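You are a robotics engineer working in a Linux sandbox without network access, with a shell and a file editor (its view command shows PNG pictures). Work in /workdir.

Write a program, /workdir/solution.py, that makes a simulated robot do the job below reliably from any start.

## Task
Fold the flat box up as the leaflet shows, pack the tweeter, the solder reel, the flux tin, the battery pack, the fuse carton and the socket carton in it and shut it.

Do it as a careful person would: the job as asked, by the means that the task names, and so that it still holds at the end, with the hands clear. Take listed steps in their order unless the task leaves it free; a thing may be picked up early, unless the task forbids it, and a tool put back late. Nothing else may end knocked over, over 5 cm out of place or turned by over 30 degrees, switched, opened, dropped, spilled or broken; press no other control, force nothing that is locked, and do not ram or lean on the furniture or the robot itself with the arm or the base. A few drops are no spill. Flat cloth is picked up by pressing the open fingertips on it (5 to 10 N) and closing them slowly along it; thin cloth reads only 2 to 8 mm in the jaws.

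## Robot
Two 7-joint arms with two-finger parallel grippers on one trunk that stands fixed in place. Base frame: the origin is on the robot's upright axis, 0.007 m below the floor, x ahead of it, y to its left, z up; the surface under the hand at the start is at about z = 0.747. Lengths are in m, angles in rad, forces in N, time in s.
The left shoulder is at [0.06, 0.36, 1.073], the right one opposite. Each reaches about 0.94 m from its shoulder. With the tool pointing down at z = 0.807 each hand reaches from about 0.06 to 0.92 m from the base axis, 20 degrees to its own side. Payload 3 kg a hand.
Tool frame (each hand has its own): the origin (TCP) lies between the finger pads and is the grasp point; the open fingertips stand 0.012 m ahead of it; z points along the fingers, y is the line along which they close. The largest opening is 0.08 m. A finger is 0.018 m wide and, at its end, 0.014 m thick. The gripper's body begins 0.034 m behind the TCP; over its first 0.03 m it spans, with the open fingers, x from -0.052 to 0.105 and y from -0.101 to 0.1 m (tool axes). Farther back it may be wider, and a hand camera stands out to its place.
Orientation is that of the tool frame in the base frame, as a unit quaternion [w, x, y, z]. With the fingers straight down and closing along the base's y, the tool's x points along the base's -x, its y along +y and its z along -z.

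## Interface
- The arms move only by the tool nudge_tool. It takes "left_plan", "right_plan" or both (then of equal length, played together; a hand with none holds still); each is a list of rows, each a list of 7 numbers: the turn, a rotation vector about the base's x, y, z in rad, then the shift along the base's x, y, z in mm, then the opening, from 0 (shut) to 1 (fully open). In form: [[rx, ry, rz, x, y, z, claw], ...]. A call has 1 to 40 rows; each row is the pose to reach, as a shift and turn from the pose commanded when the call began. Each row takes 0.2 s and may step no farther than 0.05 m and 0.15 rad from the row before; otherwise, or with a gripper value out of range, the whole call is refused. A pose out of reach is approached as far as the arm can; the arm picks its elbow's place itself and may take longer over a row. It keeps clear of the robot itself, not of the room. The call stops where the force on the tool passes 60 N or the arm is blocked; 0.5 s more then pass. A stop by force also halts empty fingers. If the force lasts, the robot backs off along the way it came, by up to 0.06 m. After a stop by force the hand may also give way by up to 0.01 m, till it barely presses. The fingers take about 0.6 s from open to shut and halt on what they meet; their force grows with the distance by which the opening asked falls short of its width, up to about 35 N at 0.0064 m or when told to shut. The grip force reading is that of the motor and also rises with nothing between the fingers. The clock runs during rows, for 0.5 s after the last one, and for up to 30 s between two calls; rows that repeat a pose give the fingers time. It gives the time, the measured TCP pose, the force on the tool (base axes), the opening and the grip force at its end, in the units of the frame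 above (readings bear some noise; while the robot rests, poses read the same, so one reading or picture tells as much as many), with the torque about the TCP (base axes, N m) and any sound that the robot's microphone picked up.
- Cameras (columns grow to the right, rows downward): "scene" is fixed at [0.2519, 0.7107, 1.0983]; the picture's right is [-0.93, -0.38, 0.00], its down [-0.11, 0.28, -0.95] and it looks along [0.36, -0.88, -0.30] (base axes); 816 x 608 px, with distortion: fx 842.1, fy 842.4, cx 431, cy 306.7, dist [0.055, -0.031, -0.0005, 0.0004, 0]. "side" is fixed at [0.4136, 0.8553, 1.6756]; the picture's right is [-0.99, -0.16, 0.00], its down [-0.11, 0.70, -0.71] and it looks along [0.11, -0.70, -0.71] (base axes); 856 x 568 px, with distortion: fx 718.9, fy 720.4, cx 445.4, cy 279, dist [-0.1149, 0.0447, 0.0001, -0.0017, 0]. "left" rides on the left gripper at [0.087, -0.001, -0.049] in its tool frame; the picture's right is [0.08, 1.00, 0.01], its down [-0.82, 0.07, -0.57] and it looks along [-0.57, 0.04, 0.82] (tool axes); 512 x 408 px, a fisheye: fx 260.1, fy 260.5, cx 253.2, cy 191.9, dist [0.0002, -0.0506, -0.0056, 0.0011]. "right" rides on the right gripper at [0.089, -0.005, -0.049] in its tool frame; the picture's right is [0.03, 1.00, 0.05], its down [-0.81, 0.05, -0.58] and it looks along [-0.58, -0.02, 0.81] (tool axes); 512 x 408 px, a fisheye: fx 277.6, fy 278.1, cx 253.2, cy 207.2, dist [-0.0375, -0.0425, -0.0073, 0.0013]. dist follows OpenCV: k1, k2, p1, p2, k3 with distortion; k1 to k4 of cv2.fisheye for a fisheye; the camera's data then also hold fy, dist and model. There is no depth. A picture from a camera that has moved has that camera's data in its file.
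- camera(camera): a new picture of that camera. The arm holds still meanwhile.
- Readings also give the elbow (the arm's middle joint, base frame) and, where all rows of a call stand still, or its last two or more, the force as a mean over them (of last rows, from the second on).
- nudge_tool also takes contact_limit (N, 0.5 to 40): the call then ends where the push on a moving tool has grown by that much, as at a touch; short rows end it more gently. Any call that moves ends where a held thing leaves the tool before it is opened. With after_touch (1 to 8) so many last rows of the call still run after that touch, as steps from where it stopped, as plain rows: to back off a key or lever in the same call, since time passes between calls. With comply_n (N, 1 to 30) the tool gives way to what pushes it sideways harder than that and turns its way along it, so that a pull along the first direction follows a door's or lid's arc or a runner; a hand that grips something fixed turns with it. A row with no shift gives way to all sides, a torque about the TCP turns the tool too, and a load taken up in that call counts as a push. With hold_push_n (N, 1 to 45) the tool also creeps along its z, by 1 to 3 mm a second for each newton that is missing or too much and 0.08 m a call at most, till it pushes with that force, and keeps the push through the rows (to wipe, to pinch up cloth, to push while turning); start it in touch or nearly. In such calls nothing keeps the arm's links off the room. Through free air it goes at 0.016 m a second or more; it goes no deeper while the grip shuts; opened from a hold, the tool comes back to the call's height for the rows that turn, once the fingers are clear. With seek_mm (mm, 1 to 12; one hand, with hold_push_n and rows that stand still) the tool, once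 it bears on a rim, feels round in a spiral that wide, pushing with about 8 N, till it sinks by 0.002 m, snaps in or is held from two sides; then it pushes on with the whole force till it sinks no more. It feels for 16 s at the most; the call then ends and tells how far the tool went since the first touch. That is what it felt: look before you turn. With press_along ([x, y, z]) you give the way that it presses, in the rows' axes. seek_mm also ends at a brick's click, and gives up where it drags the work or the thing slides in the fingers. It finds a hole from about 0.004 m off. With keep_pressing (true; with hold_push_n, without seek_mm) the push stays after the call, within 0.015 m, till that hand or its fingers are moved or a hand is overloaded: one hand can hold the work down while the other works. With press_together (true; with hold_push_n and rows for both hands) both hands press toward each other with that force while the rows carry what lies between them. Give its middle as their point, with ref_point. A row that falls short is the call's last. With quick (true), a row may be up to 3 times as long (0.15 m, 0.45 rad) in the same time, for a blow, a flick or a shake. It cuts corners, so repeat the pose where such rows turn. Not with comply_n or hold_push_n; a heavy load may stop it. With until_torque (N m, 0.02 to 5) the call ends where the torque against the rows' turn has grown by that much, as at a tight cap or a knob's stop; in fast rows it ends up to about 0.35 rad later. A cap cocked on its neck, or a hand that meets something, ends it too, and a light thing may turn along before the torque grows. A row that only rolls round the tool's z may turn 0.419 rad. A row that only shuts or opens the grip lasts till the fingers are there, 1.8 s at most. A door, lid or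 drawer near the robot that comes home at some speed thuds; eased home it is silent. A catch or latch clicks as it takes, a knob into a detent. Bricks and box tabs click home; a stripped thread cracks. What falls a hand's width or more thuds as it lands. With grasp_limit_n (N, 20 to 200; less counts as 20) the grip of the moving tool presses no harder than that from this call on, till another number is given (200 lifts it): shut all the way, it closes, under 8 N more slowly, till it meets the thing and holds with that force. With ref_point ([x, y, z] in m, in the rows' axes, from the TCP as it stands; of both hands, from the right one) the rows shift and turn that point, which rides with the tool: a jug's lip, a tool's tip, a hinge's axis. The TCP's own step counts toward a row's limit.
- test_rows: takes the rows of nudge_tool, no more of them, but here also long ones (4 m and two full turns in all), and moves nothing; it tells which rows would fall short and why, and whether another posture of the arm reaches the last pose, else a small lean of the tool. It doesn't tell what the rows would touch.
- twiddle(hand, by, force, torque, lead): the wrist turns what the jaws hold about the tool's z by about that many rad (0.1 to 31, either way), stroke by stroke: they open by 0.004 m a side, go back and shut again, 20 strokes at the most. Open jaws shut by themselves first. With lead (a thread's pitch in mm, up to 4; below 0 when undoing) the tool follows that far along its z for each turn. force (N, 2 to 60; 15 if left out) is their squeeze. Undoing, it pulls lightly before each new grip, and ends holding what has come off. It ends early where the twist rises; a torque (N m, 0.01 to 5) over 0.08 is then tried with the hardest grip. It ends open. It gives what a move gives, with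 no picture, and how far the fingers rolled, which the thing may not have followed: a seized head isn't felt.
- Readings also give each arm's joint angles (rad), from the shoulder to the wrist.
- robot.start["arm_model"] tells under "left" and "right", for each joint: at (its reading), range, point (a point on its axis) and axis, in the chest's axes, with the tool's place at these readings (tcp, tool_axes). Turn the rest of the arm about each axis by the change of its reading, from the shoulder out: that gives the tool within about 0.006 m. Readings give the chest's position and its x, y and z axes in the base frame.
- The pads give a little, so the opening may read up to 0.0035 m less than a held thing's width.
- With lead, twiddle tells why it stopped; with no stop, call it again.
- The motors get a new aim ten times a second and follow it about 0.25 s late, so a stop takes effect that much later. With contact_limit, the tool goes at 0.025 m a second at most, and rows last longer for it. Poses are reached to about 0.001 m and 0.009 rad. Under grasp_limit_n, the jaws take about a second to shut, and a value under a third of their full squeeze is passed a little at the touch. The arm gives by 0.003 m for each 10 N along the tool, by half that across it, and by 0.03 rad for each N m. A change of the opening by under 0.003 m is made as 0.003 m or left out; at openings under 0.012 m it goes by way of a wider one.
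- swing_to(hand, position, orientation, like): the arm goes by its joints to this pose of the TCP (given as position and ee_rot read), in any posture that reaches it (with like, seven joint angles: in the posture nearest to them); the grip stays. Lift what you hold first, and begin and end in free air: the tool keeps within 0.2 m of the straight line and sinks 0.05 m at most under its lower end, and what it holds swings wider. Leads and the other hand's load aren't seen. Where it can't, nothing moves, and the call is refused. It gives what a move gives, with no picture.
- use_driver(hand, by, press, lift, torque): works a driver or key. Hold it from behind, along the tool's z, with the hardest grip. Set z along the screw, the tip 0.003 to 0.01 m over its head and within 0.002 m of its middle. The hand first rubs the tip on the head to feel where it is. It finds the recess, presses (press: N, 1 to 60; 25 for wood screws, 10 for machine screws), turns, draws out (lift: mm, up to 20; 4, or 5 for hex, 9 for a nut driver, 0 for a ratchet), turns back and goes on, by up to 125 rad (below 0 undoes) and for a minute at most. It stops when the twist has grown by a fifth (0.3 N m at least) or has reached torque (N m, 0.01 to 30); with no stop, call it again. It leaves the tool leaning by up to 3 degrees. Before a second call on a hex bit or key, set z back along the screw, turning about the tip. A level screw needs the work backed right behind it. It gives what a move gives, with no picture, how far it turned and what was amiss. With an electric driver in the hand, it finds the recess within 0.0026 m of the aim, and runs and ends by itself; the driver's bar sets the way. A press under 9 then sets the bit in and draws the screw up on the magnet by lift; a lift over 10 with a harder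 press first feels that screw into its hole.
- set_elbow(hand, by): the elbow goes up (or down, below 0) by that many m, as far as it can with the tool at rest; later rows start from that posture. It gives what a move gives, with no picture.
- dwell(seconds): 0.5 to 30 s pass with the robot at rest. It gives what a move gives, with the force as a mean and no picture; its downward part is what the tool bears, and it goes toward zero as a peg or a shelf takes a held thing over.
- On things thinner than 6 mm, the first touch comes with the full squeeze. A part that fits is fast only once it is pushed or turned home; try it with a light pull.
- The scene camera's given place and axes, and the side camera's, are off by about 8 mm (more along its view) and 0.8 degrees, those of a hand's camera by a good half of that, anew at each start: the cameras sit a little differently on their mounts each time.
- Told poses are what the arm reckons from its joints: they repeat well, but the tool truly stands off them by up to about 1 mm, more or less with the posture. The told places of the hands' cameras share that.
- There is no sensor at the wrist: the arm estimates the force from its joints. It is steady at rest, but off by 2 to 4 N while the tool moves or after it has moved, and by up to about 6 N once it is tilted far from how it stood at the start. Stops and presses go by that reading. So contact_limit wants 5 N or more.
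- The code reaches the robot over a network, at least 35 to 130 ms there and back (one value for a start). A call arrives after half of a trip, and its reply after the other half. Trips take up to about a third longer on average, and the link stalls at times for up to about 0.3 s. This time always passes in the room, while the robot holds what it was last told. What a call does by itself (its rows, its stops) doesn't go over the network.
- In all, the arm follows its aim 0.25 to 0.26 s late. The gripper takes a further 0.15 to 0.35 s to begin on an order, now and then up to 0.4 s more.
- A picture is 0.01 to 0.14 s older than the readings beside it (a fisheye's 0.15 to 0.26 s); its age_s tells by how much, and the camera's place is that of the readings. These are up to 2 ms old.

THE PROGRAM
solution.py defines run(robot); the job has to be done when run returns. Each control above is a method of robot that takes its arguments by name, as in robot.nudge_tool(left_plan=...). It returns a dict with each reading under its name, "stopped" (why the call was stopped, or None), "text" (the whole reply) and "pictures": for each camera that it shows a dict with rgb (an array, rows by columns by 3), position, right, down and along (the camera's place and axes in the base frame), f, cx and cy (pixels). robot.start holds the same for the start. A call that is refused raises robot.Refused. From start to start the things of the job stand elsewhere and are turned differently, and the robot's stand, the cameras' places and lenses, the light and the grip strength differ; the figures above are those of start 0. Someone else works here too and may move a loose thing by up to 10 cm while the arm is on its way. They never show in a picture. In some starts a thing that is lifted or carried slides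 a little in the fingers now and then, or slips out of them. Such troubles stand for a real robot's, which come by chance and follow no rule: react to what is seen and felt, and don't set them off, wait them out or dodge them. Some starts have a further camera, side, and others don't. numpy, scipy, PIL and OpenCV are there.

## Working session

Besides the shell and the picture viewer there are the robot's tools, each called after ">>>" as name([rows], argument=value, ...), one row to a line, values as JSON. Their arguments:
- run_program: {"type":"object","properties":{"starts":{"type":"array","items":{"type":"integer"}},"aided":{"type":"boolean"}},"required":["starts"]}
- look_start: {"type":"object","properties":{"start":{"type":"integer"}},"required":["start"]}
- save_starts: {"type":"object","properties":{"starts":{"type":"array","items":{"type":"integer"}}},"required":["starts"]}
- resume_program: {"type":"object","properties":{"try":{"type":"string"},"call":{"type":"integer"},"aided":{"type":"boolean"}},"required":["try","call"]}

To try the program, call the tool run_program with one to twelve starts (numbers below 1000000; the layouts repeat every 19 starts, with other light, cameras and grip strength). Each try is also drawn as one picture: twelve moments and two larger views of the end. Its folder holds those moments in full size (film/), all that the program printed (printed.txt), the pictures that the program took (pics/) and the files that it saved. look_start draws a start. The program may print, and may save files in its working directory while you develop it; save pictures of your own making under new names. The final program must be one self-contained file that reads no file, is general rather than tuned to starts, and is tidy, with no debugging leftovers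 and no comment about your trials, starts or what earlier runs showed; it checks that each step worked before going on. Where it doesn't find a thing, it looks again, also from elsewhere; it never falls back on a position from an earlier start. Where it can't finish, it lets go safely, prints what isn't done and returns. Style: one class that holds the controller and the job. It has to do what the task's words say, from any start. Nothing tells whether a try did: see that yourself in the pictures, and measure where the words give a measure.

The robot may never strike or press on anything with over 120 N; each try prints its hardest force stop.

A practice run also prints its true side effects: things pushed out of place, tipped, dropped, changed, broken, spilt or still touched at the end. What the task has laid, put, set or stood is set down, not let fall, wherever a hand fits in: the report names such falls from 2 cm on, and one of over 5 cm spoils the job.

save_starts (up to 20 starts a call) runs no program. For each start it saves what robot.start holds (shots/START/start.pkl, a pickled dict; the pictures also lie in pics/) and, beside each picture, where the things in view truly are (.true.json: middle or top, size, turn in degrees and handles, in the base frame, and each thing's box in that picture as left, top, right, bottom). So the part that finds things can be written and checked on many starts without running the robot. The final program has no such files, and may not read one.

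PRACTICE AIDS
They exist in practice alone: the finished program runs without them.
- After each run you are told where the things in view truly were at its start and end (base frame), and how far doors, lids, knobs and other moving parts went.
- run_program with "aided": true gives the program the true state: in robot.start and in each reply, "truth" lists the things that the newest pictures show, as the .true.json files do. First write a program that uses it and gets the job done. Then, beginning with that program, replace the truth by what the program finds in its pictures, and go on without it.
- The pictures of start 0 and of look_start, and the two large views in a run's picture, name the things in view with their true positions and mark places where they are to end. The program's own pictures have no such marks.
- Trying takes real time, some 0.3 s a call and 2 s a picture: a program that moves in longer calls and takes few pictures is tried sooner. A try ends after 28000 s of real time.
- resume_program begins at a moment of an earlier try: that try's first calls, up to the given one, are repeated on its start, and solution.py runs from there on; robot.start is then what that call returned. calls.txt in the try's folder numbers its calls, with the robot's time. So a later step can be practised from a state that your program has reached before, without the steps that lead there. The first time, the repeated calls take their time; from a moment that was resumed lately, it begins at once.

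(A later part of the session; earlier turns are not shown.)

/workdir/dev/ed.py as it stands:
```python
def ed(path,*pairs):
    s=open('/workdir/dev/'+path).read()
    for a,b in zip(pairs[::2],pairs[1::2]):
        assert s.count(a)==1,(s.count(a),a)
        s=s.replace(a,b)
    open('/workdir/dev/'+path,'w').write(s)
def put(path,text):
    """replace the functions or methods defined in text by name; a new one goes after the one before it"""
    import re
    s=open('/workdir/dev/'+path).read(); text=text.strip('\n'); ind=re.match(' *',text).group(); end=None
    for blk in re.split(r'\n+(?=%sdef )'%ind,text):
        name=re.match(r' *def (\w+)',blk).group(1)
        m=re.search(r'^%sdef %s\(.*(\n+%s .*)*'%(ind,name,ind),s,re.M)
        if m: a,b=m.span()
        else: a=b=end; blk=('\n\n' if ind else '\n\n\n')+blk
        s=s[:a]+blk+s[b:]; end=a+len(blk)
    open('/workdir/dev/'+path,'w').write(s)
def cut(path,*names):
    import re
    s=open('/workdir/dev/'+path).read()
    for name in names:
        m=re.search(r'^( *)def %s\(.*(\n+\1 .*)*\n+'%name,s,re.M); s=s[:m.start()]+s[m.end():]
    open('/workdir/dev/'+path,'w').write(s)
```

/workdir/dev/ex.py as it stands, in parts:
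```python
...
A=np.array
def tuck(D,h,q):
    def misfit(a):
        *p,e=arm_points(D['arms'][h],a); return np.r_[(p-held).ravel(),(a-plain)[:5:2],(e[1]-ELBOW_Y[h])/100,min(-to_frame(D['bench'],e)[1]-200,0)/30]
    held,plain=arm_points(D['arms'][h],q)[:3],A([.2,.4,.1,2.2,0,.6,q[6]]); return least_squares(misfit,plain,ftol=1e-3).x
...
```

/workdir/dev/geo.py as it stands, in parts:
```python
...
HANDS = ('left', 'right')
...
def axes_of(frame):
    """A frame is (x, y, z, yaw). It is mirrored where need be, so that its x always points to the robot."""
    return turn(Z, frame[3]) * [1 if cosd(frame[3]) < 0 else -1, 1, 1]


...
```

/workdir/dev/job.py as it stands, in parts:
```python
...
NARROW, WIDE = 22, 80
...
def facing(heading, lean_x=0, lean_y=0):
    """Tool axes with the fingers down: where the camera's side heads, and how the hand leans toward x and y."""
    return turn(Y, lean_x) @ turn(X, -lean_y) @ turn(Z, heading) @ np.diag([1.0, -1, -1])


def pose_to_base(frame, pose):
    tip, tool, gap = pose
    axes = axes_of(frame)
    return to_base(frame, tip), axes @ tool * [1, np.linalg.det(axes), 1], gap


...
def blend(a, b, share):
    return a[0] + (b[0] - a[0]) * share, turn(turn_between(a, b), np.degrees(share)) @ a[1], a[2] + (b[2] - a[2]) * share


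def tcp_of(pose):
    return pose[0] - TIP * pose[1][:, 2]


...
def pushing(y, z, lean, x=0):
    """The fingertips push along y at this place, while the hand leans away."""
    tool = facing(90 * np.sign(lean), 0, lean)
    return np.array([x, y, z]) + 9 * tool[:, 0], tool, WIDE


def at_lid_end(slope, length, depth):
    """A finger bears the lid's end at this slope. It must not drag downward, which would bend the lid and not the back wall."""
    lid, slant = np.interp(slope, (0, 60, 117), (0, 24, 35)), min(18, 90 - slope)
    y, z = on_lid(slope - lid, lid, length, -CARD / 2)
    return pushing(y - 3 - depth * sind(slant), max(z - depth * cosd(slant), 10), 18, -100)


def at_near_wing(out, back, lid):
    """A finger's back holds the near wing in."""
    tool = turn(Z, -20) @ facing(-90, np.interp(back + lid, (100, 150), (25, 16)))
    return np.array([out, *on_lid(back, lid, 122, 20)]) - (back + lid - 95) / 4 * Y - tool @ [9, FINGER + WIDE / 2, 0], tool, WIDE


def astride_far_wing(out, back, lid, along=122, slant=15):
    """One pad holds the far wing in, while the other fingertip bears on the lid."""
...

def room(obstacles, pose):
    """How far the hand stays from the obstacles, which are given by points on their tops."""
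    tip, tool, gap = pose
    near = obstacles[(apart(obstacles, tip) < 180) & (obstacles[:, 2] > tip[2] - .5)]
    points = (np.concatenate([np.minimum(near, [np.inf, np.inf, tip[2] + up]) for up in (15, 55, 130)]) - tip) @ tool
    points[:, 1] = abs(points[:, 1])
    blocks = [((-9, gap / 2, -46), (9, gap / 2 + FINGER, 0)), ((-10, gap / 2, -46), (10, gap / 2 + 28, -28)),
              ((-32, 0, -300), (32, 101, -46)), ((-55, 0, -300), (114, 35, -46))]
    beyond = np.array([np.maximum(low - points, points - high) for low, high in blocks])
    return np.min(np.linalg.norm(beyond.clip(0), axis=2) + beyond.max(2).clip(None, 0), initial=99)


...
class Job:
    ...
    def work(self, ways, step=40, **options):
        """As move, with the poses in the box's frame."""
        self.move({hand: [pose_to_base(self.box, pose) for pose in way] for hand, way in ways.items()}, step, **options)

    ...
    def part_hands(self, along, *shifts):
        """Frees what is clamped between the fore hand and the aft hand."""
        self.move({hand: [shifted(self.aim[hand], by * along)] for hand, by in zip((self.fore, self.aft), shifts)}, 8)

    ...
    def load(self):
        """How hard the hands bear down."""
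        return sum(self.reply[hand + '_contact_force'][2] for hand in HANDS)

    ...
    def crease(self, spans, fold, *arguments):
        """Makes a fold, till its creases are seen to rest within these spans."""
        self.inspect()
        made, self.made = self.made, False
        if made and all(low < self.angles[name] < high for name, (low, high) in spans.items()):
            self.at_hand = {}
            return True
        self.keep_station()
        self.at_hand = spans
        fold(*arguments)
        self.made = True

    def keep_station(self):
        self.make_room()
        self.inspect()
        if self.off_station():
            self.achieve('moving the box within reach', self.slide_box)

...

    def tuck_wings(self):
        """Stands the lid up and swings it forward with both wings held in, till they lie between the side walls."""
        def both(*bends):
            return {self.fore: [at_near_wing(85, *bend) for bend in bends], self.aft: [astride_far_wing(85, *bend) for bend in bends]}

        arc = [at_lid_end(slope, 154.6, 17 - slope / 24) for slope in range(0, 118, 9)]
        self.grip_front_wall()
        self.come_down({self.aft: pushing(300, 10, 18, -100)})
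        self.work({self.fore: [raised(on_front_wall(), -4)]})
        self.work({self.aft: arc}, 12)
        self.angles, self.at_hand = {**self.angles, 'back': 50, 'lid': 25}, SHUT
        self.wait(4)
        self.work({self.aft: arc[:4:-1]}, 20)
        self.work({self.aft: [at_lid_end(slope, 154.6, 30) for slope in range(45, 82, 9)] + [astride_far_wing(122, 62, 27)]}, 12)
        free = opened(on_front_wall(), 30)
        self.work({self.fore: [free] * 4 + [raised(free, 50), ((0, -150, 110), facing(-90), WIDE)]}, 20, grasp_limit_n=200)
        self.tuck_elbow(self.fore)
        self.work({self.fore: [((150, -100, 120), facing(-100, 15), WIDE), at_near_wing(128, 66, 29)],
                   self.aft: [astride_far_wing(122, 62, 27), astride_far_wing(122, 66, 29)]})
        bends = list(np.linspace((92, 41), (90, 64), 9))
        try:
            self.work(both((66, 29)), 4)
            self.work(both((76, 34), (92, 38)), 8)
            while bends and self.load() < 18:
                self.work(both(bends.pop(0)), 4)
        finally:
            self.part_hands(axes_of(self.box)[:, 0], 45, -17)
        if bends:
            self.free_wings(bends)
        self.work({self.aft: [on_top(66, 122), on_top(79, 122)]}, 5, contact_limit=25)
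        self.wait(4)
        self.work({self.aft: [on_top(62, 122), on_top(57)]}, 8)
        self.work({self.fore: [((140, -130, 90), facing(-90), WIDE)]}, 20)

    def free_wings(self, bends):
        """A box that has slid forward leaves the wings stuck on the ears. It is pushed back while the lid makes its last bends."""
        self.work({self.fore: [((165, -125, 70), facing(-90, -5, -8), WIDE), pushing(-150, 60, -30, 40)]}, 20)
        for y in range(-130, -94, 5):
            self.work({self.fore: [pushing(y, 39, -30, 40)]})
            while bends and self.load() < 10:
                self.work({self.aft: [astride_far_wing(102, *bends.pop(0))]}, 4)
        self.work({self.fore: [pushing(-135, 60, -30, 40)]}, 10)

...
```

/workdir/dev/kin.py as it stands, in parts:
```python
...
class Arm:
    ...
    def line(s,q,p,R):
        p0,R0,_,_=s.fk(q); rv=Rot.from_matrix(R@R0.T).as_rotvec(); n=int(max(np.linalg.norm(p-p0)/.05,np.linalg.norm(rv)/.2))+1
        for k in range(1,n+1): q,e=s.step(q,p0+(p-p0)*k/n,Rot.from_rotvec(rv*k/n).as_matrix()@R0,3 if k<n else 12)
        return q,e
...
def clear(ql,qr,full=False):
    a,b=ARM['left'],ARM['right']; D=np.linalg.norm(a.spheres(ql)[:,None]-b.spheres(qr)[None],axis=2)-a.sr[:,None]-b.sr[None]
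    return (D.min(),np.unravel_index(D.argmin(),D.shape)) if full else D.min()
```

```bash
cd /workdir/dev; python - <<'E'
from ed import *
ed('job.py','''- (back + lid - 95) / 4 * Y -''','''- (back + lid - 124) / 4 * Y -''',
'''def at_lid_end(''','''def before_front_wall(y, z=39, x=40):
    return pushing(y, z, -30, x)


def at_lid_end(''',
'''        def both(*bends):
            return {self.fore: [at_near_wing(85, *bend) for bend in bends], self.aft: [astride_far_wing(85, *bend) for bend in bends]}

        arc = [at_lid_end(slope, 154.6, 17 - slope / 24) for slope in range(0, 118, 9)]
''','''        bends = [(88, 36), (92, 38), *np.linspace((92, 41), (90, 64), 9)]
        self.work({self.fore: [*ROUND_THE_CORNER[::-1], at_near_wing(135, 90, 60), at_near_wing(128, *bends[0])]}, 20)
        try:
            while bends and self.load() < 18:
                bend = bends.pop(0)
                self.work({self.fore: [at_near_wing(85, *bend)], self.aft: [astride_far_wing(85, *bend)]}, 4)
        finally:
            self.part_hands(axes_of(self.box)[:, 0], 45, -17)
@@A
    def raise_lid(self):
        """Sets the back wall's crease, and tips the lid forward while the fore hand keeps the box from sliding off."""
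        arc = [at_lid_end(slope, 154.6, 17 - slope / 24) for slope in range(0, 118, 9)]
''','''        self.work({self.aft: [at_lid_end(slope, 154.6, 30) for slope in range(45, 82, 9)] + [astride_far_wing(122, 62, 27)]}, 12)
''','',
'''        self.work({self.fore: [((150, -100, 120), facing(-100, 15), WIDE), at_near_wing(128, 66, 29)],
                   self.aft: [astride_far_wing(122, 62, 27), astride_far_wing(122, 66, 29)]})
        bends = list(np.linspace((92, 41), (90, 64), 9))
        try:
            self.work(both((66, 29)), 4)
            self.work(both((76, 34), (92, 38)), 8)
            while bends and self.load() < 18:
                self.work(both(bends.pop(0)), 4)
        finally:
            self.part_hands(axes_of(self.box)[:, 0], 45, -17)
''','''        self.work({self.fore: [before_front_wall(-130, 60, 0), before_front_wall(-86, x=0)]}, 10)
        self.work({self.aft: [at_lid_end(slope, 154.6, 30) for slope in range(45, 82, 9)]
                   + [astride_far_wing(122, *bend) for bend in ((62, 27), (76, 34), (88, 36))]}, 12)
@@B
''','''        self.work({self.fore: [((165, -125, 70), facing(-90, -5, -8), WIDE), pushing(-150, 60, -30, 40)]}, 20)''','''        self.work({self.fore: ROUND_THE_CORNER}, 20)''',
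'''pushing(y, 39, -30, 40)''','''before_front_wall(y)''','''pushing(-135, 60, -30, 40)''','''before_front_wall(-135, 60)''',
'''            self.keep_station()
            self.tuck_wings()''','''            self.keep_station()
            self.raise_lid()
            self.tuck_wings()''',
'''"""Stands the lid up and swings it forward with both wings held in,''','''"""Swings the lid down with both wings held in,''',
'''def room(obstacles''','''ROUND_THE_CORNER = [((165, -125, 70), facing(-90, -5, -8), WIDE), before_front_wall(-150, 60)]


def room(obstacles''')
s=open('job.py').read()
a=s.index('    def tuck_wings'); A=s.index('@@A\n'); B=s.index('@@B\n'); e=s.index('    def free_wings')
s=s[:a]+s[A+4:B]+'\n'+s[a:A]+s[B+4:e]+s[e:]
open('job.py','w').write(s)
E
sed -n '/def raise_lid/,/def free_wings/p' job.py | tail -19 | head -8
cat > ex3.py <<'E'
exec(open('ex.py').read().split("W={")[0])
import re
for run in ('132_start62','132_start58','132_start74','113_start32','113_start33','113_start34','113_start35','113_start36','113_start37'):
    try: n=int([l for l in open(f'/workdir/runs/{run}/rep.txt') if '#16' in l][0].split()[0])
    except Exception: continue
    D=pickle.load(open(f'/workdir/runs/{run}/{n}.pkl','rb')); box=D['box']; F,B=D['fore'],D['aft']
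    if F=='left' and run[:3]=='113': continue
    m=[int(l.split()[0]) for l in open(f'/workdir/runs/{run}/log.txt') if 'tuck_wings' in l and re.search(r'\[ ?-?\d+ -1[45]\d 1[01]\d\]',l)][0]
    J={e[0]:e[2] for e in map(eval,open(f'/workdir/runs/{run}/joints.txt'))}; Q=dict(zip(HANDS,map(A,J[m]))); Q[F]=tuck(D,F,Q[F])
    P={F:(A([0,-150,110.]),facing(-90),80),B:astride_far_wing(122,62,27)}; out=[]; q4=0
    for h,w in [(F,before_front_wall(-130,60,0)),(F,before_front_wall(-86,x=0)),(B,astride_far_wing(122,88,36)),*[(F,w) for w in (*ROUND_THE_CORNER[::-1],at_near_wing(135,90,60),at_near_wing(128,88,36),at_near_wing(85,88,36))],(B,astride_far_wing(85,88,36))]:
        w=(A(w[0],float),*w[1:]); c=[]
        for s in np.linspace(0,1,6)[1:]:
            p=pose_to_base(box,blend(P[h],w,s)); Q[h],e=kin.ARM[h].line(Q[h],tcp_of(p)/1000,p[1]); c.append(1000*kin.clear(*Q.values())-1e3*(e>1e-3)); q4=max(q4,Q[h][3])
        P[h]=w; out.append(int(min(c)))
    print(run,box.round(),F,out,'q4 %.2f'%q4)
E
python ex3.py
```

```text
    def tuck_wings(self):
        """Swings the lid down with both wings held in, till they lie between the side walls."""
        bends = [(88, 36), (92, 38), *np.linspace((92, 41), (90, 64), 9)]
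        self.work({self.fore: [*ROUND_THE_CORNER[::-1], at_near_wing(135, 90, 60), at_near_wing(128, *bends[0])]}, 20)
        try:
            while bends and self.load() < 18:
                bend = bends.pop(0)
132_start62 [530.  29. 735. 180.] left [137, 164, 105, 113, 104, 107, 108, 66, 31] q4 2.84
132_start58 [562.  29. 749. 186.] left [120, 159, 105, 113, 96, 96, 93, 66, 31] q4 2.76
132_start74 [540.  29. 731. 176.] left [140, 169, 110, 118, 111, 112, 108, 66, 31] q4 2.80
113_start32 [561. -90. 731. 367.] right [117, 138, 59, 67, 94, 121, 108, 66, 31] q4 2.93
```

```bash
cd /workdir/dev; sed -n 1,520p job.py
```

```text
from geo import *


# ---------------------------------------------------------------- poses of a hand
# A pose is (the place between the fingertips, the tool's axes, the opening).

TIP, WRIST = 12, 220  # from the fingertips to the TCP and to the wrist
FINGER = 13.5  # from a finger's pad to its back
NARROW, WIDE = 22, 80
SHOULDERS = {'left': np.array([60, 360, 0]), 'right': np.array([60, -360, 0])}
ELBOW_Y = {'left': 480, 'right': -340}

# sway and twist of a finger whose corners take turns to bite an edge and to raise it
WALK = [(0, 10), (10, 10), (10, 0), (10, -10), (-10, -10), (-10, 0), (-10, 10), (0, 10)]


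def facing(heading, lean_x=0, lean_y=0):
    """Tool axes with the fingers down: where the camera's side heads, and how the hand leans toward x and y."""
    return turn(Y, lean_x) @ turn(X, -lean_y) @ turn(Z, heading) @ np.diag([1.0, -1, -1])


def pose_to_base(frame, pose):
    tip, tool, gap = pose
    axes = axes_of(frame)
    return to_base(frame, tip), axes @ tool * [1, np.linalg.det(axes), 1], gap


def shifted(pose, by):
    return pose[0] + by, *pose[1:]


def raised(pose, by):
    return shifted(pose, by * Z)


def opened(pose, gap):
    return *pose[:2], gap


def turn_between(a, b):
    return Rotation.from_matrix(b[1] @ a[1].T).as_rotvec()


def blend(a, b, share):
    return a[0] + (b[0] - a[0]) * share, turn(turn_between(a, b), np.degrees(share)) @ a[1], a[2] + (b[2] - a[2]) * share


def tcp_of(pose):
    return pose[0] - TIP * pose[1][:, 2]


def elbow_drift(a, b):
    """How far the right elbow may swing out while its hand goes from one pose to another."""
    x, y, z = b[0] - a[0] - WRIST * (b[1] - a[1])[:, 2]
    return np.linalg.norm([.2 * x, .9 * min(y, 0), .4 * z]) + 35 * np.linalg.norm(turn_between(a, b))


def pusher(heading, through=(0, 0, 0), finger=1, usual_sway=0):
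    """Poses that set one finger's back against the box, by its distance out from a point and its height."""
    upright = facing(heading)
    along, inward = upright[:, 0], finger * upright[:, 1]

    def pose(out, z, gap=WIDE, lean=0, sway=usual_sway, twist=0):
        tool = turn(np.cross(along, inward), twist) @ turn(np.cross(Z, inward), lean) @ turn(np.cross(along, Z), sway) @ upright
        return through - out * inward + z * Z - finger * (FINGER + gap / 2) * tool[:, 1], tool, gap

    return pose


def on_face(crease, radius, angle):
    """Distance out and height of a point on the outer face of a panel that is folded by this angle."""
    return crease + radius * cosd(angle) + CARD / 2 * sind(angle), radius * sind(angle) + CARD / 2 * (1 - cosd(angle))


def on_lid(back, lid, along, inside):
    """y and z of a point that rides on the lid."""
    slope = back + lid
    return (81.5 + 45 * cosd(back) + along * cosd(slope) - inside * sind(slope),
            CARD / 2 + 45 * sind(back) + along * sind(slope) + inside * cosd(slope))


def on_front_wall(tilt=0):
    """A grip on the front wall that tilts the box over its front edge."""
    return -83 * Y + turn(X, tilt) @ [0, 5, 22], turn(X, tilt) @ facing(0), 0


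def pushing(y, z, lean, x=0):
    """The fingertips push along y at this place, while the hand leans away."""
    tool = facing(90 * np.sign(lean), 0, lean)
    return np.array([x, y, z]) + 9 * tool[:, 0], tool, WIDE


def before_front_wall(y, z=39, x=40):
    return pushing(y, z, -30, x)


def at_lid_end(slope, length, depth):
    """A finger bears the lid's end at this slope. It must not drag downward, which would bend the lid and not the back wall."""
    lid, slant = np.interp(slope, (0, 60, 117), (0, 24, 35)), min(18, 90 - slope)
    y, z = on_lid(slope - lid, lid, length, -CARD / 2)
    return pushing(y - 3 - depth * sind(slant), max(z - depth * cosd(slant), 10), 18, -100)


def at_near_wing(out, back, lid):
    """A finger's back holds the near wing in."""
    tool = turn(Z, -20) @ facing(-90, np.interp(back + lid, (100, 150), (25, 16)))
    return np.array([out, *on_lid(back, lid, 122, 20)]) - (back + lid - 124) / 4 * Y - tool @ [9, FINGER + WIDE / 2, 0], tool, WIDE


def astride_far_wing(out, back, lid, along=122, slant=15):
    """One pad holds the far wing in, while the other fingertip bears on the lid."""
    rise = min(90, 180 - back - lid)
    across = np.array([cosd(slant), sind(slant) * sind(rise), sind(slant) * cosd(rise)])
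    down = unit(across * across[2] - Z)
    tool = np.column_stack([np.cross(across, down), across, down])
    bearing = np.array([WIDE * cosd(slant) - out, *on_lid(back, lid, along, -CARD / 2)])
    return bearing + tool @ [9, -WIDE / 2, 0], tool, WIDE


def on_top(lid, along=55):
    """A fingertip holds the lid down at this bend."""
    return astride_far_wing(105, 90, lid, along, 0)


ROUND_THE_CORNER = [((165, -125, 70), facing(-90, -5, -8), WIDE), before_front_wall(-150, 60)]


def room(obstacles, pose):
    """How far the hand stays from the obstacles, which are given by points on their tops."""
    tip, tool, gap = pose
    near = obstacles[(apart(obstacles, tip) < 180) & (obstacles[:, 2] > tip[2] - .5)]
    points = (np.concatenate([np.minimum(near, [np.inf, np.inf, tip[2] + up]) for up in (15, 55, 130)]) - tip) @ tool
    points[:, 1] = abs(points[:, 1])
    blocks = [((-9, gap / 2, -46), (9, gap / 2 + FINGER, 0)), ((-10, gap / 2, -46), (10, gap / 2 + 28, -28)),
              ((-32, 0, -300), (32, 101, -46)), ((-55, 0, -300), (114, 35, -46))]
    beyond = np.array([np.maximum(low - points, points - high) for low, high in blocks])
    return np.min(np.linalg.norm(beyond.clip(0), axis=2) + beyond.max(2).clip(None, 0), initial=99)


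def arm_points(model, joints):
    """Three points that ride on the tool, and the elbow, for these joint angles."""
    points = np.array(model['tcp']) + np.eye(3) / 5
    for k in range(6, -1, -1):
        pivot = np.array(model['point'][k])
        points = (np.array([*points, *[pivot] * (k == 3)]) - pivot) @ turn(model['axis'][k], np.degrees(joints[k] - model['at'][k])).T + pivot
    return 1000 * points


def from_shoulder(hand, points):
    """How far these points lie from a shoulder, seen from above, and the heading back to it."""
    x, y, _ = np.moveaxis(SHOULDERS[hand] - points[..., :3], -1, 0)
    return np.hypot(x, y), np.degrees(np.arctan2(y, x))


def rim_of(frame, size):
    """Points round the top of a part, which is a disc where its length and width agree."""
    ring = np.array([[cosd(a), sind(a), 2] for a in range(0, 360, 15)])
    if size[0] != size[1]:
        ring[:, :2] /= abs(ring[:, :2]).max(1, keepdims=True)
    return to_base(frame, ring * size / 2)


# half width, least y and greatest y of the room that box and fingers need on the bench, and the hands above it
MOVING_ZONES = [(145, -180, 322), (15, -234, 376)]
FOLDING_ZONES = MOVING_ZONES + [(200, -50, 50), (190, 170, 270), (47, 300, 380)], [(272, -70, 70), (260, 150, 290), (60, -330, 470)]
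SHUTTING_ZONES = [(150, -90, 330)], [(200, -150, 420)]


def within(zones, frame, points, margin):
    x, y, _ = np.moveaxis(to_frame(frame, points), -1, 0)
    return np.any([np.hypot(np.maximum(abs(x) - half, 0), y - np.clip(y, low, high)) < margin
                   for half, low, high in zones], axis=0)


# the angles between which creases come to rest
UPRIGHT = dict.fromkeys(('side+', 'side-'), (68, 100))
LATCHED = dict.fromkeys(('front', 'top', 'inner', 'side+', 'side-', 'front ear+', 'front ear-'), (80, 100))
SHUT = dict.fromkeys(('back', 'lid', 'flap', 'wing+', 'wing-'), (80, 100))

ATTEMPTS = 7
IN_REACH = np.array([600, 0, 740, 180.0])  # the middle of the region that is searched for the blank
TIGHT_BENCH = np.array([300, -500, 740, 180.0])  # till the bench is seen, the wall at its end is taken to be close
ROUGH_SIZE = np.array([56, 56, 23])  # holds any part, however it is turned
# where each part is to lie in the box, and the heading that keeps the fingers clear of the ears there
SLOTS = {'tweeter': (0, 42, 0), 'solder reel': (-50, 40, -35), 'flux tin': (50, 40, 35),
         'battery pack': (2, -22, 0), 'fuse carton': (58, -22, 0), 'socket carton': (-57, -22, 0)}


class Job:
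    """Folds the box, packs it and shuts it. Lengths are in mm and angles in degrees.

    In the box's frame, y points to the lid and x to the robot. The fore hand is the one at the front wall,
    the aft hand the one at the lid. A step that goes wrong raises RuntimeError.
    """

    def __init__(self, robot):
        self.robot, self.reply, self.arms = robot, robot.start, robot.start['arm_model']
        self.aim = {hand: self.measured(hand) for hand in HANDS}
        self.clicks, self.lid_height, self.loose = 0, np.inf, tuple(PARTS)
        self.made = self.hindered = False
        self.seats = {hand: np.zeros(6) for hand in HANDS}
        self.whites = {hand: np.ones(3) for hand in HANDS}
        self.fore, self.aft = HANDS
        self.box, self.bench = IN_REACH.copy(), TIGHT_BENCH
        self.station = self.wood = self.heights = None
        self.angles = dict.fromkeys(PANELS, 0.0)
        self.views, self.balked, self.parts, self.at_hand = [], [], {}, {}

    # ------------------------------------------------------------ controller

    def measured(self, hand):
        w, *xyz = self.reply[hand + '_ee_rot']
        tool = Rotation.from_quat([*xyz, w]).as_matrix()
        return 1000 * np.array(self.reply[hand + '_position']) + TIP * tool[:, 2], tool, 1000 * self.reply[hand + '_finger_gap']

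    def move(self, ways, step=40, **options):
        """Takes the hands, in time with each other, through their poses in the base frame; step is a row's length."""
        rows, last, self.views = [], self.aim, []
        for k in range(max(map(len, ways.values()))):
            goal = {hand: way[min(k, len(way) - 1)] for hand, way in ways.items()}
            count = max(max(np.linalg.norm(goal[hand][0] - last[hand][0]) / step,
                            np.linalg.norm(turn_between(last[hand], goal[hand])) / .145) for hand in ways)
            rows += [{hand: blend(last[hand], goal[hand], share) for hand in ways}
                     for share in np.linspace(0, 1, int(count - 1e-6) + 2)[1:]]
            last = goal
        while rows:
            count = self.safe_count(rows[:40])
            part, rows = rows[:count], rows[count:]
            plans = {hand + '_plan': [np.r_[turn_between(self.aim[hand], row[hand]), tcp_of(row[hand]) - tcp_of(self.aim[hand]),
                                            np.clip(row[hand][2] / WIDE, 0, 1)].tolist() for row in part] for hand in ways}
            self.reply = self.robot.nudge_tool(**plans, **options)
            self.aim.update(part[-1])
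            self.clicks += sum(line.count('click') for line in self.reply['text'].splitlines() if line.startswith('heard'))
            if self.reply['stopped'] or 'out of reach' in self.reply['text']:
                self.aim = {hand: opened(self.measured(hand), self.aim[hand][2]) for hand in HANDS}
                raise RuntimeError(self.reply['stopped'] or 'out of reach')

    def work(self, ways, step=40, **options):
        """As move, with the poses in the box's frame."""
        self.move({hand: [pose_to_base(self.box, pose) for pose in way] for hand, way in ways.items()}, step, **options)

    def off_wall(self, elbow):
        return -to_frame(self.bench, elbow)[1]

    def elbow_room(self):
        return self.off_wall(1000 * np.array(self.reply['right_elbow']))

    def safe_count(self, rows):
        """How many of these rows can be played before the right elbow, which drifts as its hand moves, may near the wall."""
        drifts = np.maximum.accumulate([elbow_drift(self.aim['right'], row.get('right', self.aim['right'])) for row in rows])
        if drifts[-1] > max(self.elbow_room() - 140, 5) and self.elbow_room() < 175:
            self.tuck_elbow('right', .05)
        return max(1, np.sum(drifts <= max(self.elbow_room() - 140, 5)))

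    def lower(self, poses):
        """Lowers the hands to their poses, feeling for anything in the way."""
        self.move({hand: [raised(pose, 28)] for hand, pose in poses.items()}, 11)
        self.move({hand: [pose] for hand, pose in poses.items()}, 5, contact_limit=12)

    def hover(self, poses):
        """Brings the hands over their poses, clear of the work."""
        self.move({hand: [raised(pose, self.box[2] + 95 - pose[0][2])] for hand, pose in poses.items()})
        for hand in poses:
            self.tuck_elbow(hand)

    def come_down(self, poses):
        """Brings the hands from above to these poses in the box's frame."""
        poses = {hand: pose_to_base(self.box, pose) for hand, pose in poses.items()}
        self.hover(poses)
        self.hindered = True
        self.lower(poses)
        self.hindered = False

    def rise(self):
        """Lets go and lifts both hands straight up, clear of the work."""
        self.move({hand: [raised(opened(pose, min(self.measured(hand)[2] + 10, WIDE)), by)
                          for by in (0, 0, 0, max(self.box[2] + 110 - pose[0][2], 0))]
                   for hand, pose in self.aim.items()}, 12, grasp_limit_n=200)

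    def part_hands(self, along, *shifts):
        """Frees what is clamped between the fore hand and the aft hand."""
        self.move({hand: [shifted(self.aim[hand], by * along)] for hand, by in zip((self.fore, self.aft), shifts)}, 8)

    def spread(self, hand):
        self.move({hand: [opened(self.aim[hand], WIDE)] * 6})

    def tuck_elbow(self, hand, tolerance=.3):
        """In free air, brings an elbow back to where it keeps off the other arm and the wall; in stages, lest the hand stray."""
        def misfit(angles):
            *points, elbow = arm_points(self.arms[hand], angles)
            return np.r_[(points - held).ravel(), (angles - plain)[:5:2],
                         (elbow[1] - ELBOW_Y[hand]) / 100, min(self.off_wall(elbow) - 200, 0) / 30]

        joints = np.array(self.reply[hand + '_joint angles'])
        held, plain = arm_points(self.arms[hand], joints)[:3], np.array([.2, .4, .1, 2.2, 0, .6, joints[6]])
        goal = least_squares(misfit, plain, ftol=1e-3).x
        *xyz, w = Rotation.from_matrix(self.aim[hand][1]).as_quat().tolist()
        for like in np.linspace(joints, goal, int((abs(goal - joints).max() - tolerance) / .45 + 2))[1:]:
            self.reply = self.robot.swing_to(hand=hand, position=(tcp_of(self.aim[hand]) / 1000).tolist(),
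                                             orientation=[w, *xyz], like=like.tolist())

    def load(self):
        """How hard the hands bear down."""
        return sum(self.reply[hand + '_contact_force'][2] for hand in HANDS)

    def wait(self, seconds):
        self.reply = self.robot.dwell(seconds=seconds)

    def achieve(self, task, step, *arguments):
        """Repeats a step, which looks before it acts, till it finds that nothing is left for it to do."""
        for _ in range(ATTEMPTS):
            try:
                if step(*arguments):
                    return
            except (RuntimeError, ValueError, self.robot.Refused) as setback:
                print(f'Setback in {task}: {setback}')
                self.back_off()
        raise TimeoutError(task)

    def back_off(self):
        with suppress(RuntimeError, self.robot.Refused):
            self.rise()
        for hand in HANDS:
            with suppress(self.robot.Refused):
                self.tuck_elbow(hand)

    def look_from(self, poses):
        self.move({hand: [pose] * 3 for hand, pose in poses.items()})
        views = []
        for hand in poses:
            pose = self.measured(hand)
            picture = self.robot.camera(camera=hand)['pictures'][hand]
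            views.append({**make_view(picture, tcp_of(pose), *pose[1:], self.seats[hand]), 'white': self.whites[hand]})
        for hand in poses:
            self.tuck_elbow(hand)
        return views

    # ------------------------------------------------------------ finding things

    def look_around(self, ahead=0):
        views = []
        for x, ys, z, heading, tilt in ((450, (400, -300), 1070, 0, 15), (600, (270, -270), 1050, 25, 20), (520, (170, -170), 1020, -65, 5)):
            views += self.look_from({hand: (np.array([x + ahead, y, z]), turn(Z, np.sign(y) * heading) @ facing(180, tilt), WIDE)
                                     for hand, y in zip(HANDS, ys)})
        return views

    def gauge_height(self):
        """Feels for the blank's top with both hands."""
        heights = []
        poses = {self.fore: (np.array([0, -115, 14]), facing(0), 0), self.aft: (np.array([-60, 200, 14]), facing(0), 0)}
        self.come_down(poses)
        for depth in range(3, 34, 3):
            self.work({hand: [raised(pose, -depth)] for hand, pose in poses.items()})
            for hand in list(poses):
                if self.measured(hand)[0][2] > self.aim[hand][0][2] + 2.5:
                    heights.append(self.measured(hand)[0][2] - CARD)
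                    del poses[hand]
            if not poses:
                self.box[2] = np.mean(heights)
                return self.rise()
        raise RuntimeError('the blank was not felt')

    def survey(self):
        """Finds the blank, which also serves to calibrate the cameras, charts the bench and finds the parts."""
        views = self.look_around()
        self.box = find_box(views[2:], IN_REACH, self.angles, (220, 300), np.arange(-90, 270, 6))
        self.box = fit_box(views, self.box, self.angles, calibrate=True)[0]
        if agreement(views, self.box, self.angles) < .75:
            raise RuntimeError('the flat box was not found')
        self.fore, self.aft = HANDS if cosd(self.box[3]) < 0 else HANDS[::-1]
        self.gauge_height()
        self.box = fit_box(views, self.box, self.angles, calibrate=True, level=False, reaches=(6, 4, 3))[0]
        card = to_base(self.box, lattice(np.linspace(-80, 80, 9), np.linspace(-160, 260, 20), [CARD])[:, :, 0])
        for k, hand in enumerate(HANDS):
            self.whites[hand][:] = np.nanmedian([sample(view['rgb'], project(view, card)) for view in views[k::2]], axis=(0, 1, 2))
        self.wood, self.bench, self.heights = chart_bench(views, self.box)
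        self.spot_parts(views)
        self.sight_all()
        self.station = self.work_place()
        return True

    def spot_parts(self, views, ruled_out=()):
        """Notes the rough places of the parts that are not known exactly."""
        free = (morph(self.heights >= TALL, cv2.MORPH_DILATE, 9) == 0) & (to_frame(self.bench, CELLS)[..., 0] < -10)
        free &= (CELLS[..., 0] < 960) & (abs(CELLS[..., 1]) < 620)
        for place in ruled_out:
            free &= apart(CELLS, place) > 30
        for name, place in find_parts(views, self.wood, free, self.box[2]).items():
            if name not in self.parts or self.parts[name][1] is ROUGH_SIZE:
                self.parts[name] = np.r_[place, 180], ROUGH_SIZE

    def inspect(self):
        """Looks at the box from both ends, for its place and for how far the fold at hand has got."""
        self.views = views = self.views or self.look_from(
            {self.fore: pose_to_base(self.box, ((min(20, self.box[0] - 495), -140, 220), facing(-60), WIDE)),
             self.aft: pose_to_base(self.box, ((-45, 240, 240), facing(95), WIDE))})
        shapes = [{**self.angles, **{name: (1 - share) * self.angles[name] + share * np.mean(span) for name, span in self.at_hand.items()}}
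                  for share in ((0, .5, .8, 1) if self.at_hand else (0,))]
        loose = list({*self.at_hand, *['lid'] * bool(self.angles['lid'])})
        for search in (False, True):
            frames = [find_box(views, self.box, shape, (128, 128), np.arange(-48, 49, 6)) if search else self.box for shape in shapes]
            for _ in range(2):
                frame, angles = max((fit_box(views, *guess, loose) for guess in zip(frames, shapes)), key=lambda fit: support(views, *fit).sum())
                frames = [frame] * len(shapes)
            if agreement(views, frame, angles) > (.5 if search else .75):
                self.box, self.angles = frame, angles
                return
        raise RuntimeError('the box was not found')

    def close_up(self, hand, place):
        """Looks down on this place from close by, with the other hand out of the way."""
        def over(point):
            reach, home = from_shoulder(hand, point)
            x, y, _ = to_frame(self.bench, SHOULDERS[hand] - turn(Z, home)[:, 0] * np.clip(reach + 20, 300, 785))
            return to_base(self.bench, [x, min(y, -135), 130]), facing(home), WIDE

        other = HANDS[hand == 'left']
        self.move({other: [(SHOULDERS[other] * .95 + [380, 0, self.box[2] + 250], facing(180), WIDE)], hand: [over(self.aim[hand][0])]})
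        return self.look_from({hand: over(place)})[0]

    def refit(self, view, name, span):
        """Updates a part's frame and size, if it shows in this picture within the span of where it was."""
        others = [place for other, (place, _) in self.parts.items() if other != name]
        found = fit_part(view, name, self.parts[name][0], self.wood, others, span)
        if found:
            self.parts[name] = found
        return bool(found)

    def sight(self, name):
        """Finds a part exactly, and its neighbours: where it was, else in the box, else anywhere. Returns the hand that is over it.

        Two views have to agree on its place, which they do not for a likeness of it that stands higher.
        """
        tried, guesses = [], [self.box]
        for k in range(10):
            if name not in self.parts and guesses:
                self.parts[name] = guesses.pop(), ROUGH_SIZE
            if name not in self.parts:
                self.spot_parts(self.look_around(k % 3 * 60), tried)
            if name not in self.parts:
                continue
            place, size = self.parts[name]
            hand = HANDS[int(place[1] < 0)]
            view = self.close_up(hand, place)
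            tried.append(place)
            if not self.refit(view, name, 135):
                del self.parts[name]
                continue
            self.heights[(apart(CELLS, place) < 48) & (self.heights < TALL)] = 0
            if apart(self.parts[name][0], place) < (25 if size is ROUGH_SIZE else 10):
                for other, (at, _) in self.parts.items():
                    if other != name and apart(at, place) < 110:
                        self.refit(view, other, 55)
                return hand
        raise RuntimeError(f'the {name} was not found')

    def sight_all(self):
        for name in self.loose:
            self.achieve(f'finding the {name}', self.sight, name)
        self.hindered = False

    def take(self, hand, name):
        """Grips a part where there is most room. Returns whether that grip is fit for packing."""
        place, size = self.parts[name]
        breadth = np.median(size)  # a part on its side is hard to tell from one that lies flat
        reach, home = from_shoulder(hand, place)
        stretch = np.interp(reach, (255, 300, 790, 830, 862), (-14, 0, 0, 11, 24))
        tip, obstacles, grips = place[:3] + 6 * Z, self.obstacles(name), []
        for by, slack in product(range(0, 360, 10 if size[0] == size[1] else 90), (22, 12)):
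            swivel, width = abs((place[3] + by - home + 180) % 360 - 180), size[0] if by % 180 else breadth
            for lean in [stretch / cosd(swivel)] * bool(swivel < 50) if stretch else (0, -15, 15) * bool(swivel < 110):
                heading, short = turn(Z, place[3] + by), np.interp(lean, (24, 28), (0, 11))
                grip, fit = (tip + short * heading[:, 0], heading @ facing(0, min(lean, 24)), width + slack), not lean and width <= breadth
                balked = sum(np.linalg.norm(tip - other[0]) < 15 and np.linalg.norm(turn_between(grip, other) * [3, 3, 1]) < .6
                             for other in self.balked)
                merit = min(room(obstacles, grip), 12) + slack / 5 - swivel / 50 - abs(lean) / 9 + 7 * fit - 15 * balked
                grips.append((merit, width, grip, fit))
        _, width, grip, fit = max(grips, key=lambda entry: entry[0])
        self.balked.append(grip)
        self.hover({hand: grip})
        self.lower({hand: grip})
        self.balked.pop()
        if 'carton' in name:
            self.close_gently(hand, width)
        else:
            self.move({hand: [opened(grip, 0)] * 3}, grasp_limit_n=20)
        if not min(size) - 8 < self.measured(hand)[2] < width + 6:
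            raise RuntimeError(f'the {name} was missed')
        return fit

    def close_gently(self, hand, width):
        """Closes the jaws to less than a millimetre under a carton's true width; beyond that they would crush it.

        They only move by whole millimetres, so each try starts from an opening whose fraction quick orders have changed.
        """
        pose, widest, stalls = self.aim[hand], width + 4.5, 0
        while widest > 15 and stalls < 60:
            wider = opened(raised(pose, 1.5), np.clip(pose[2], widest + 11, widest + 17))
            with suppress(RuntimeError):
                self.move({hand: [wider, opened(pose, widest + 4)] * 5}, grasp_limit_n=200)
            self.wait(.7)
            gap = self.measured(hand)[2]
            gap -= np.floor(gap - widest + .48 + stalls / 100)
            self.move({hand: [opened(pose, gap)] * 3 + [opened(raised(pose, 3), gap)] * 2})
            if self.reply[hand + '_gripper_force'] > .75:
                return
            gap = max(gap, self.measured(hand)[2])
            widest, stalls = (gap, 0) if gap < widest else (widest, stalls + 1)
        raise RuntimeError('the carton was missed')

    def carry(self, hand, name, goal):
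        """Takes the held part just over what lies between and sets it down, or back where it was if the goal is taken."""
        obstacles = self.obstacles(name)
        obstacles[obstacles[:, 2] >= self.box[2] + TALL, 2] = self.box[2] + 70
        for end in (opened(goal, self.aim[hand][2]), self.aim[hand]):
            way = [blend(self.aim[hand], end, share) for share in np.linspace(0, 1, int(np.linalg.norm(end[0] - self.aim[hand][0]) / 25) + 2)]
            distances = apart(obstacles, np.array([[tip] for tip, _, _ in way]))
            levels = np.max(obstacles[:, 2] - .5 * np.maximum(distances - 55, 0), axis=1, initial=self.box[2] + 12) + 23
            way = [raised(pose, level - pose[0][2]) for pose, level in zip(way, levels)]
            try:
```

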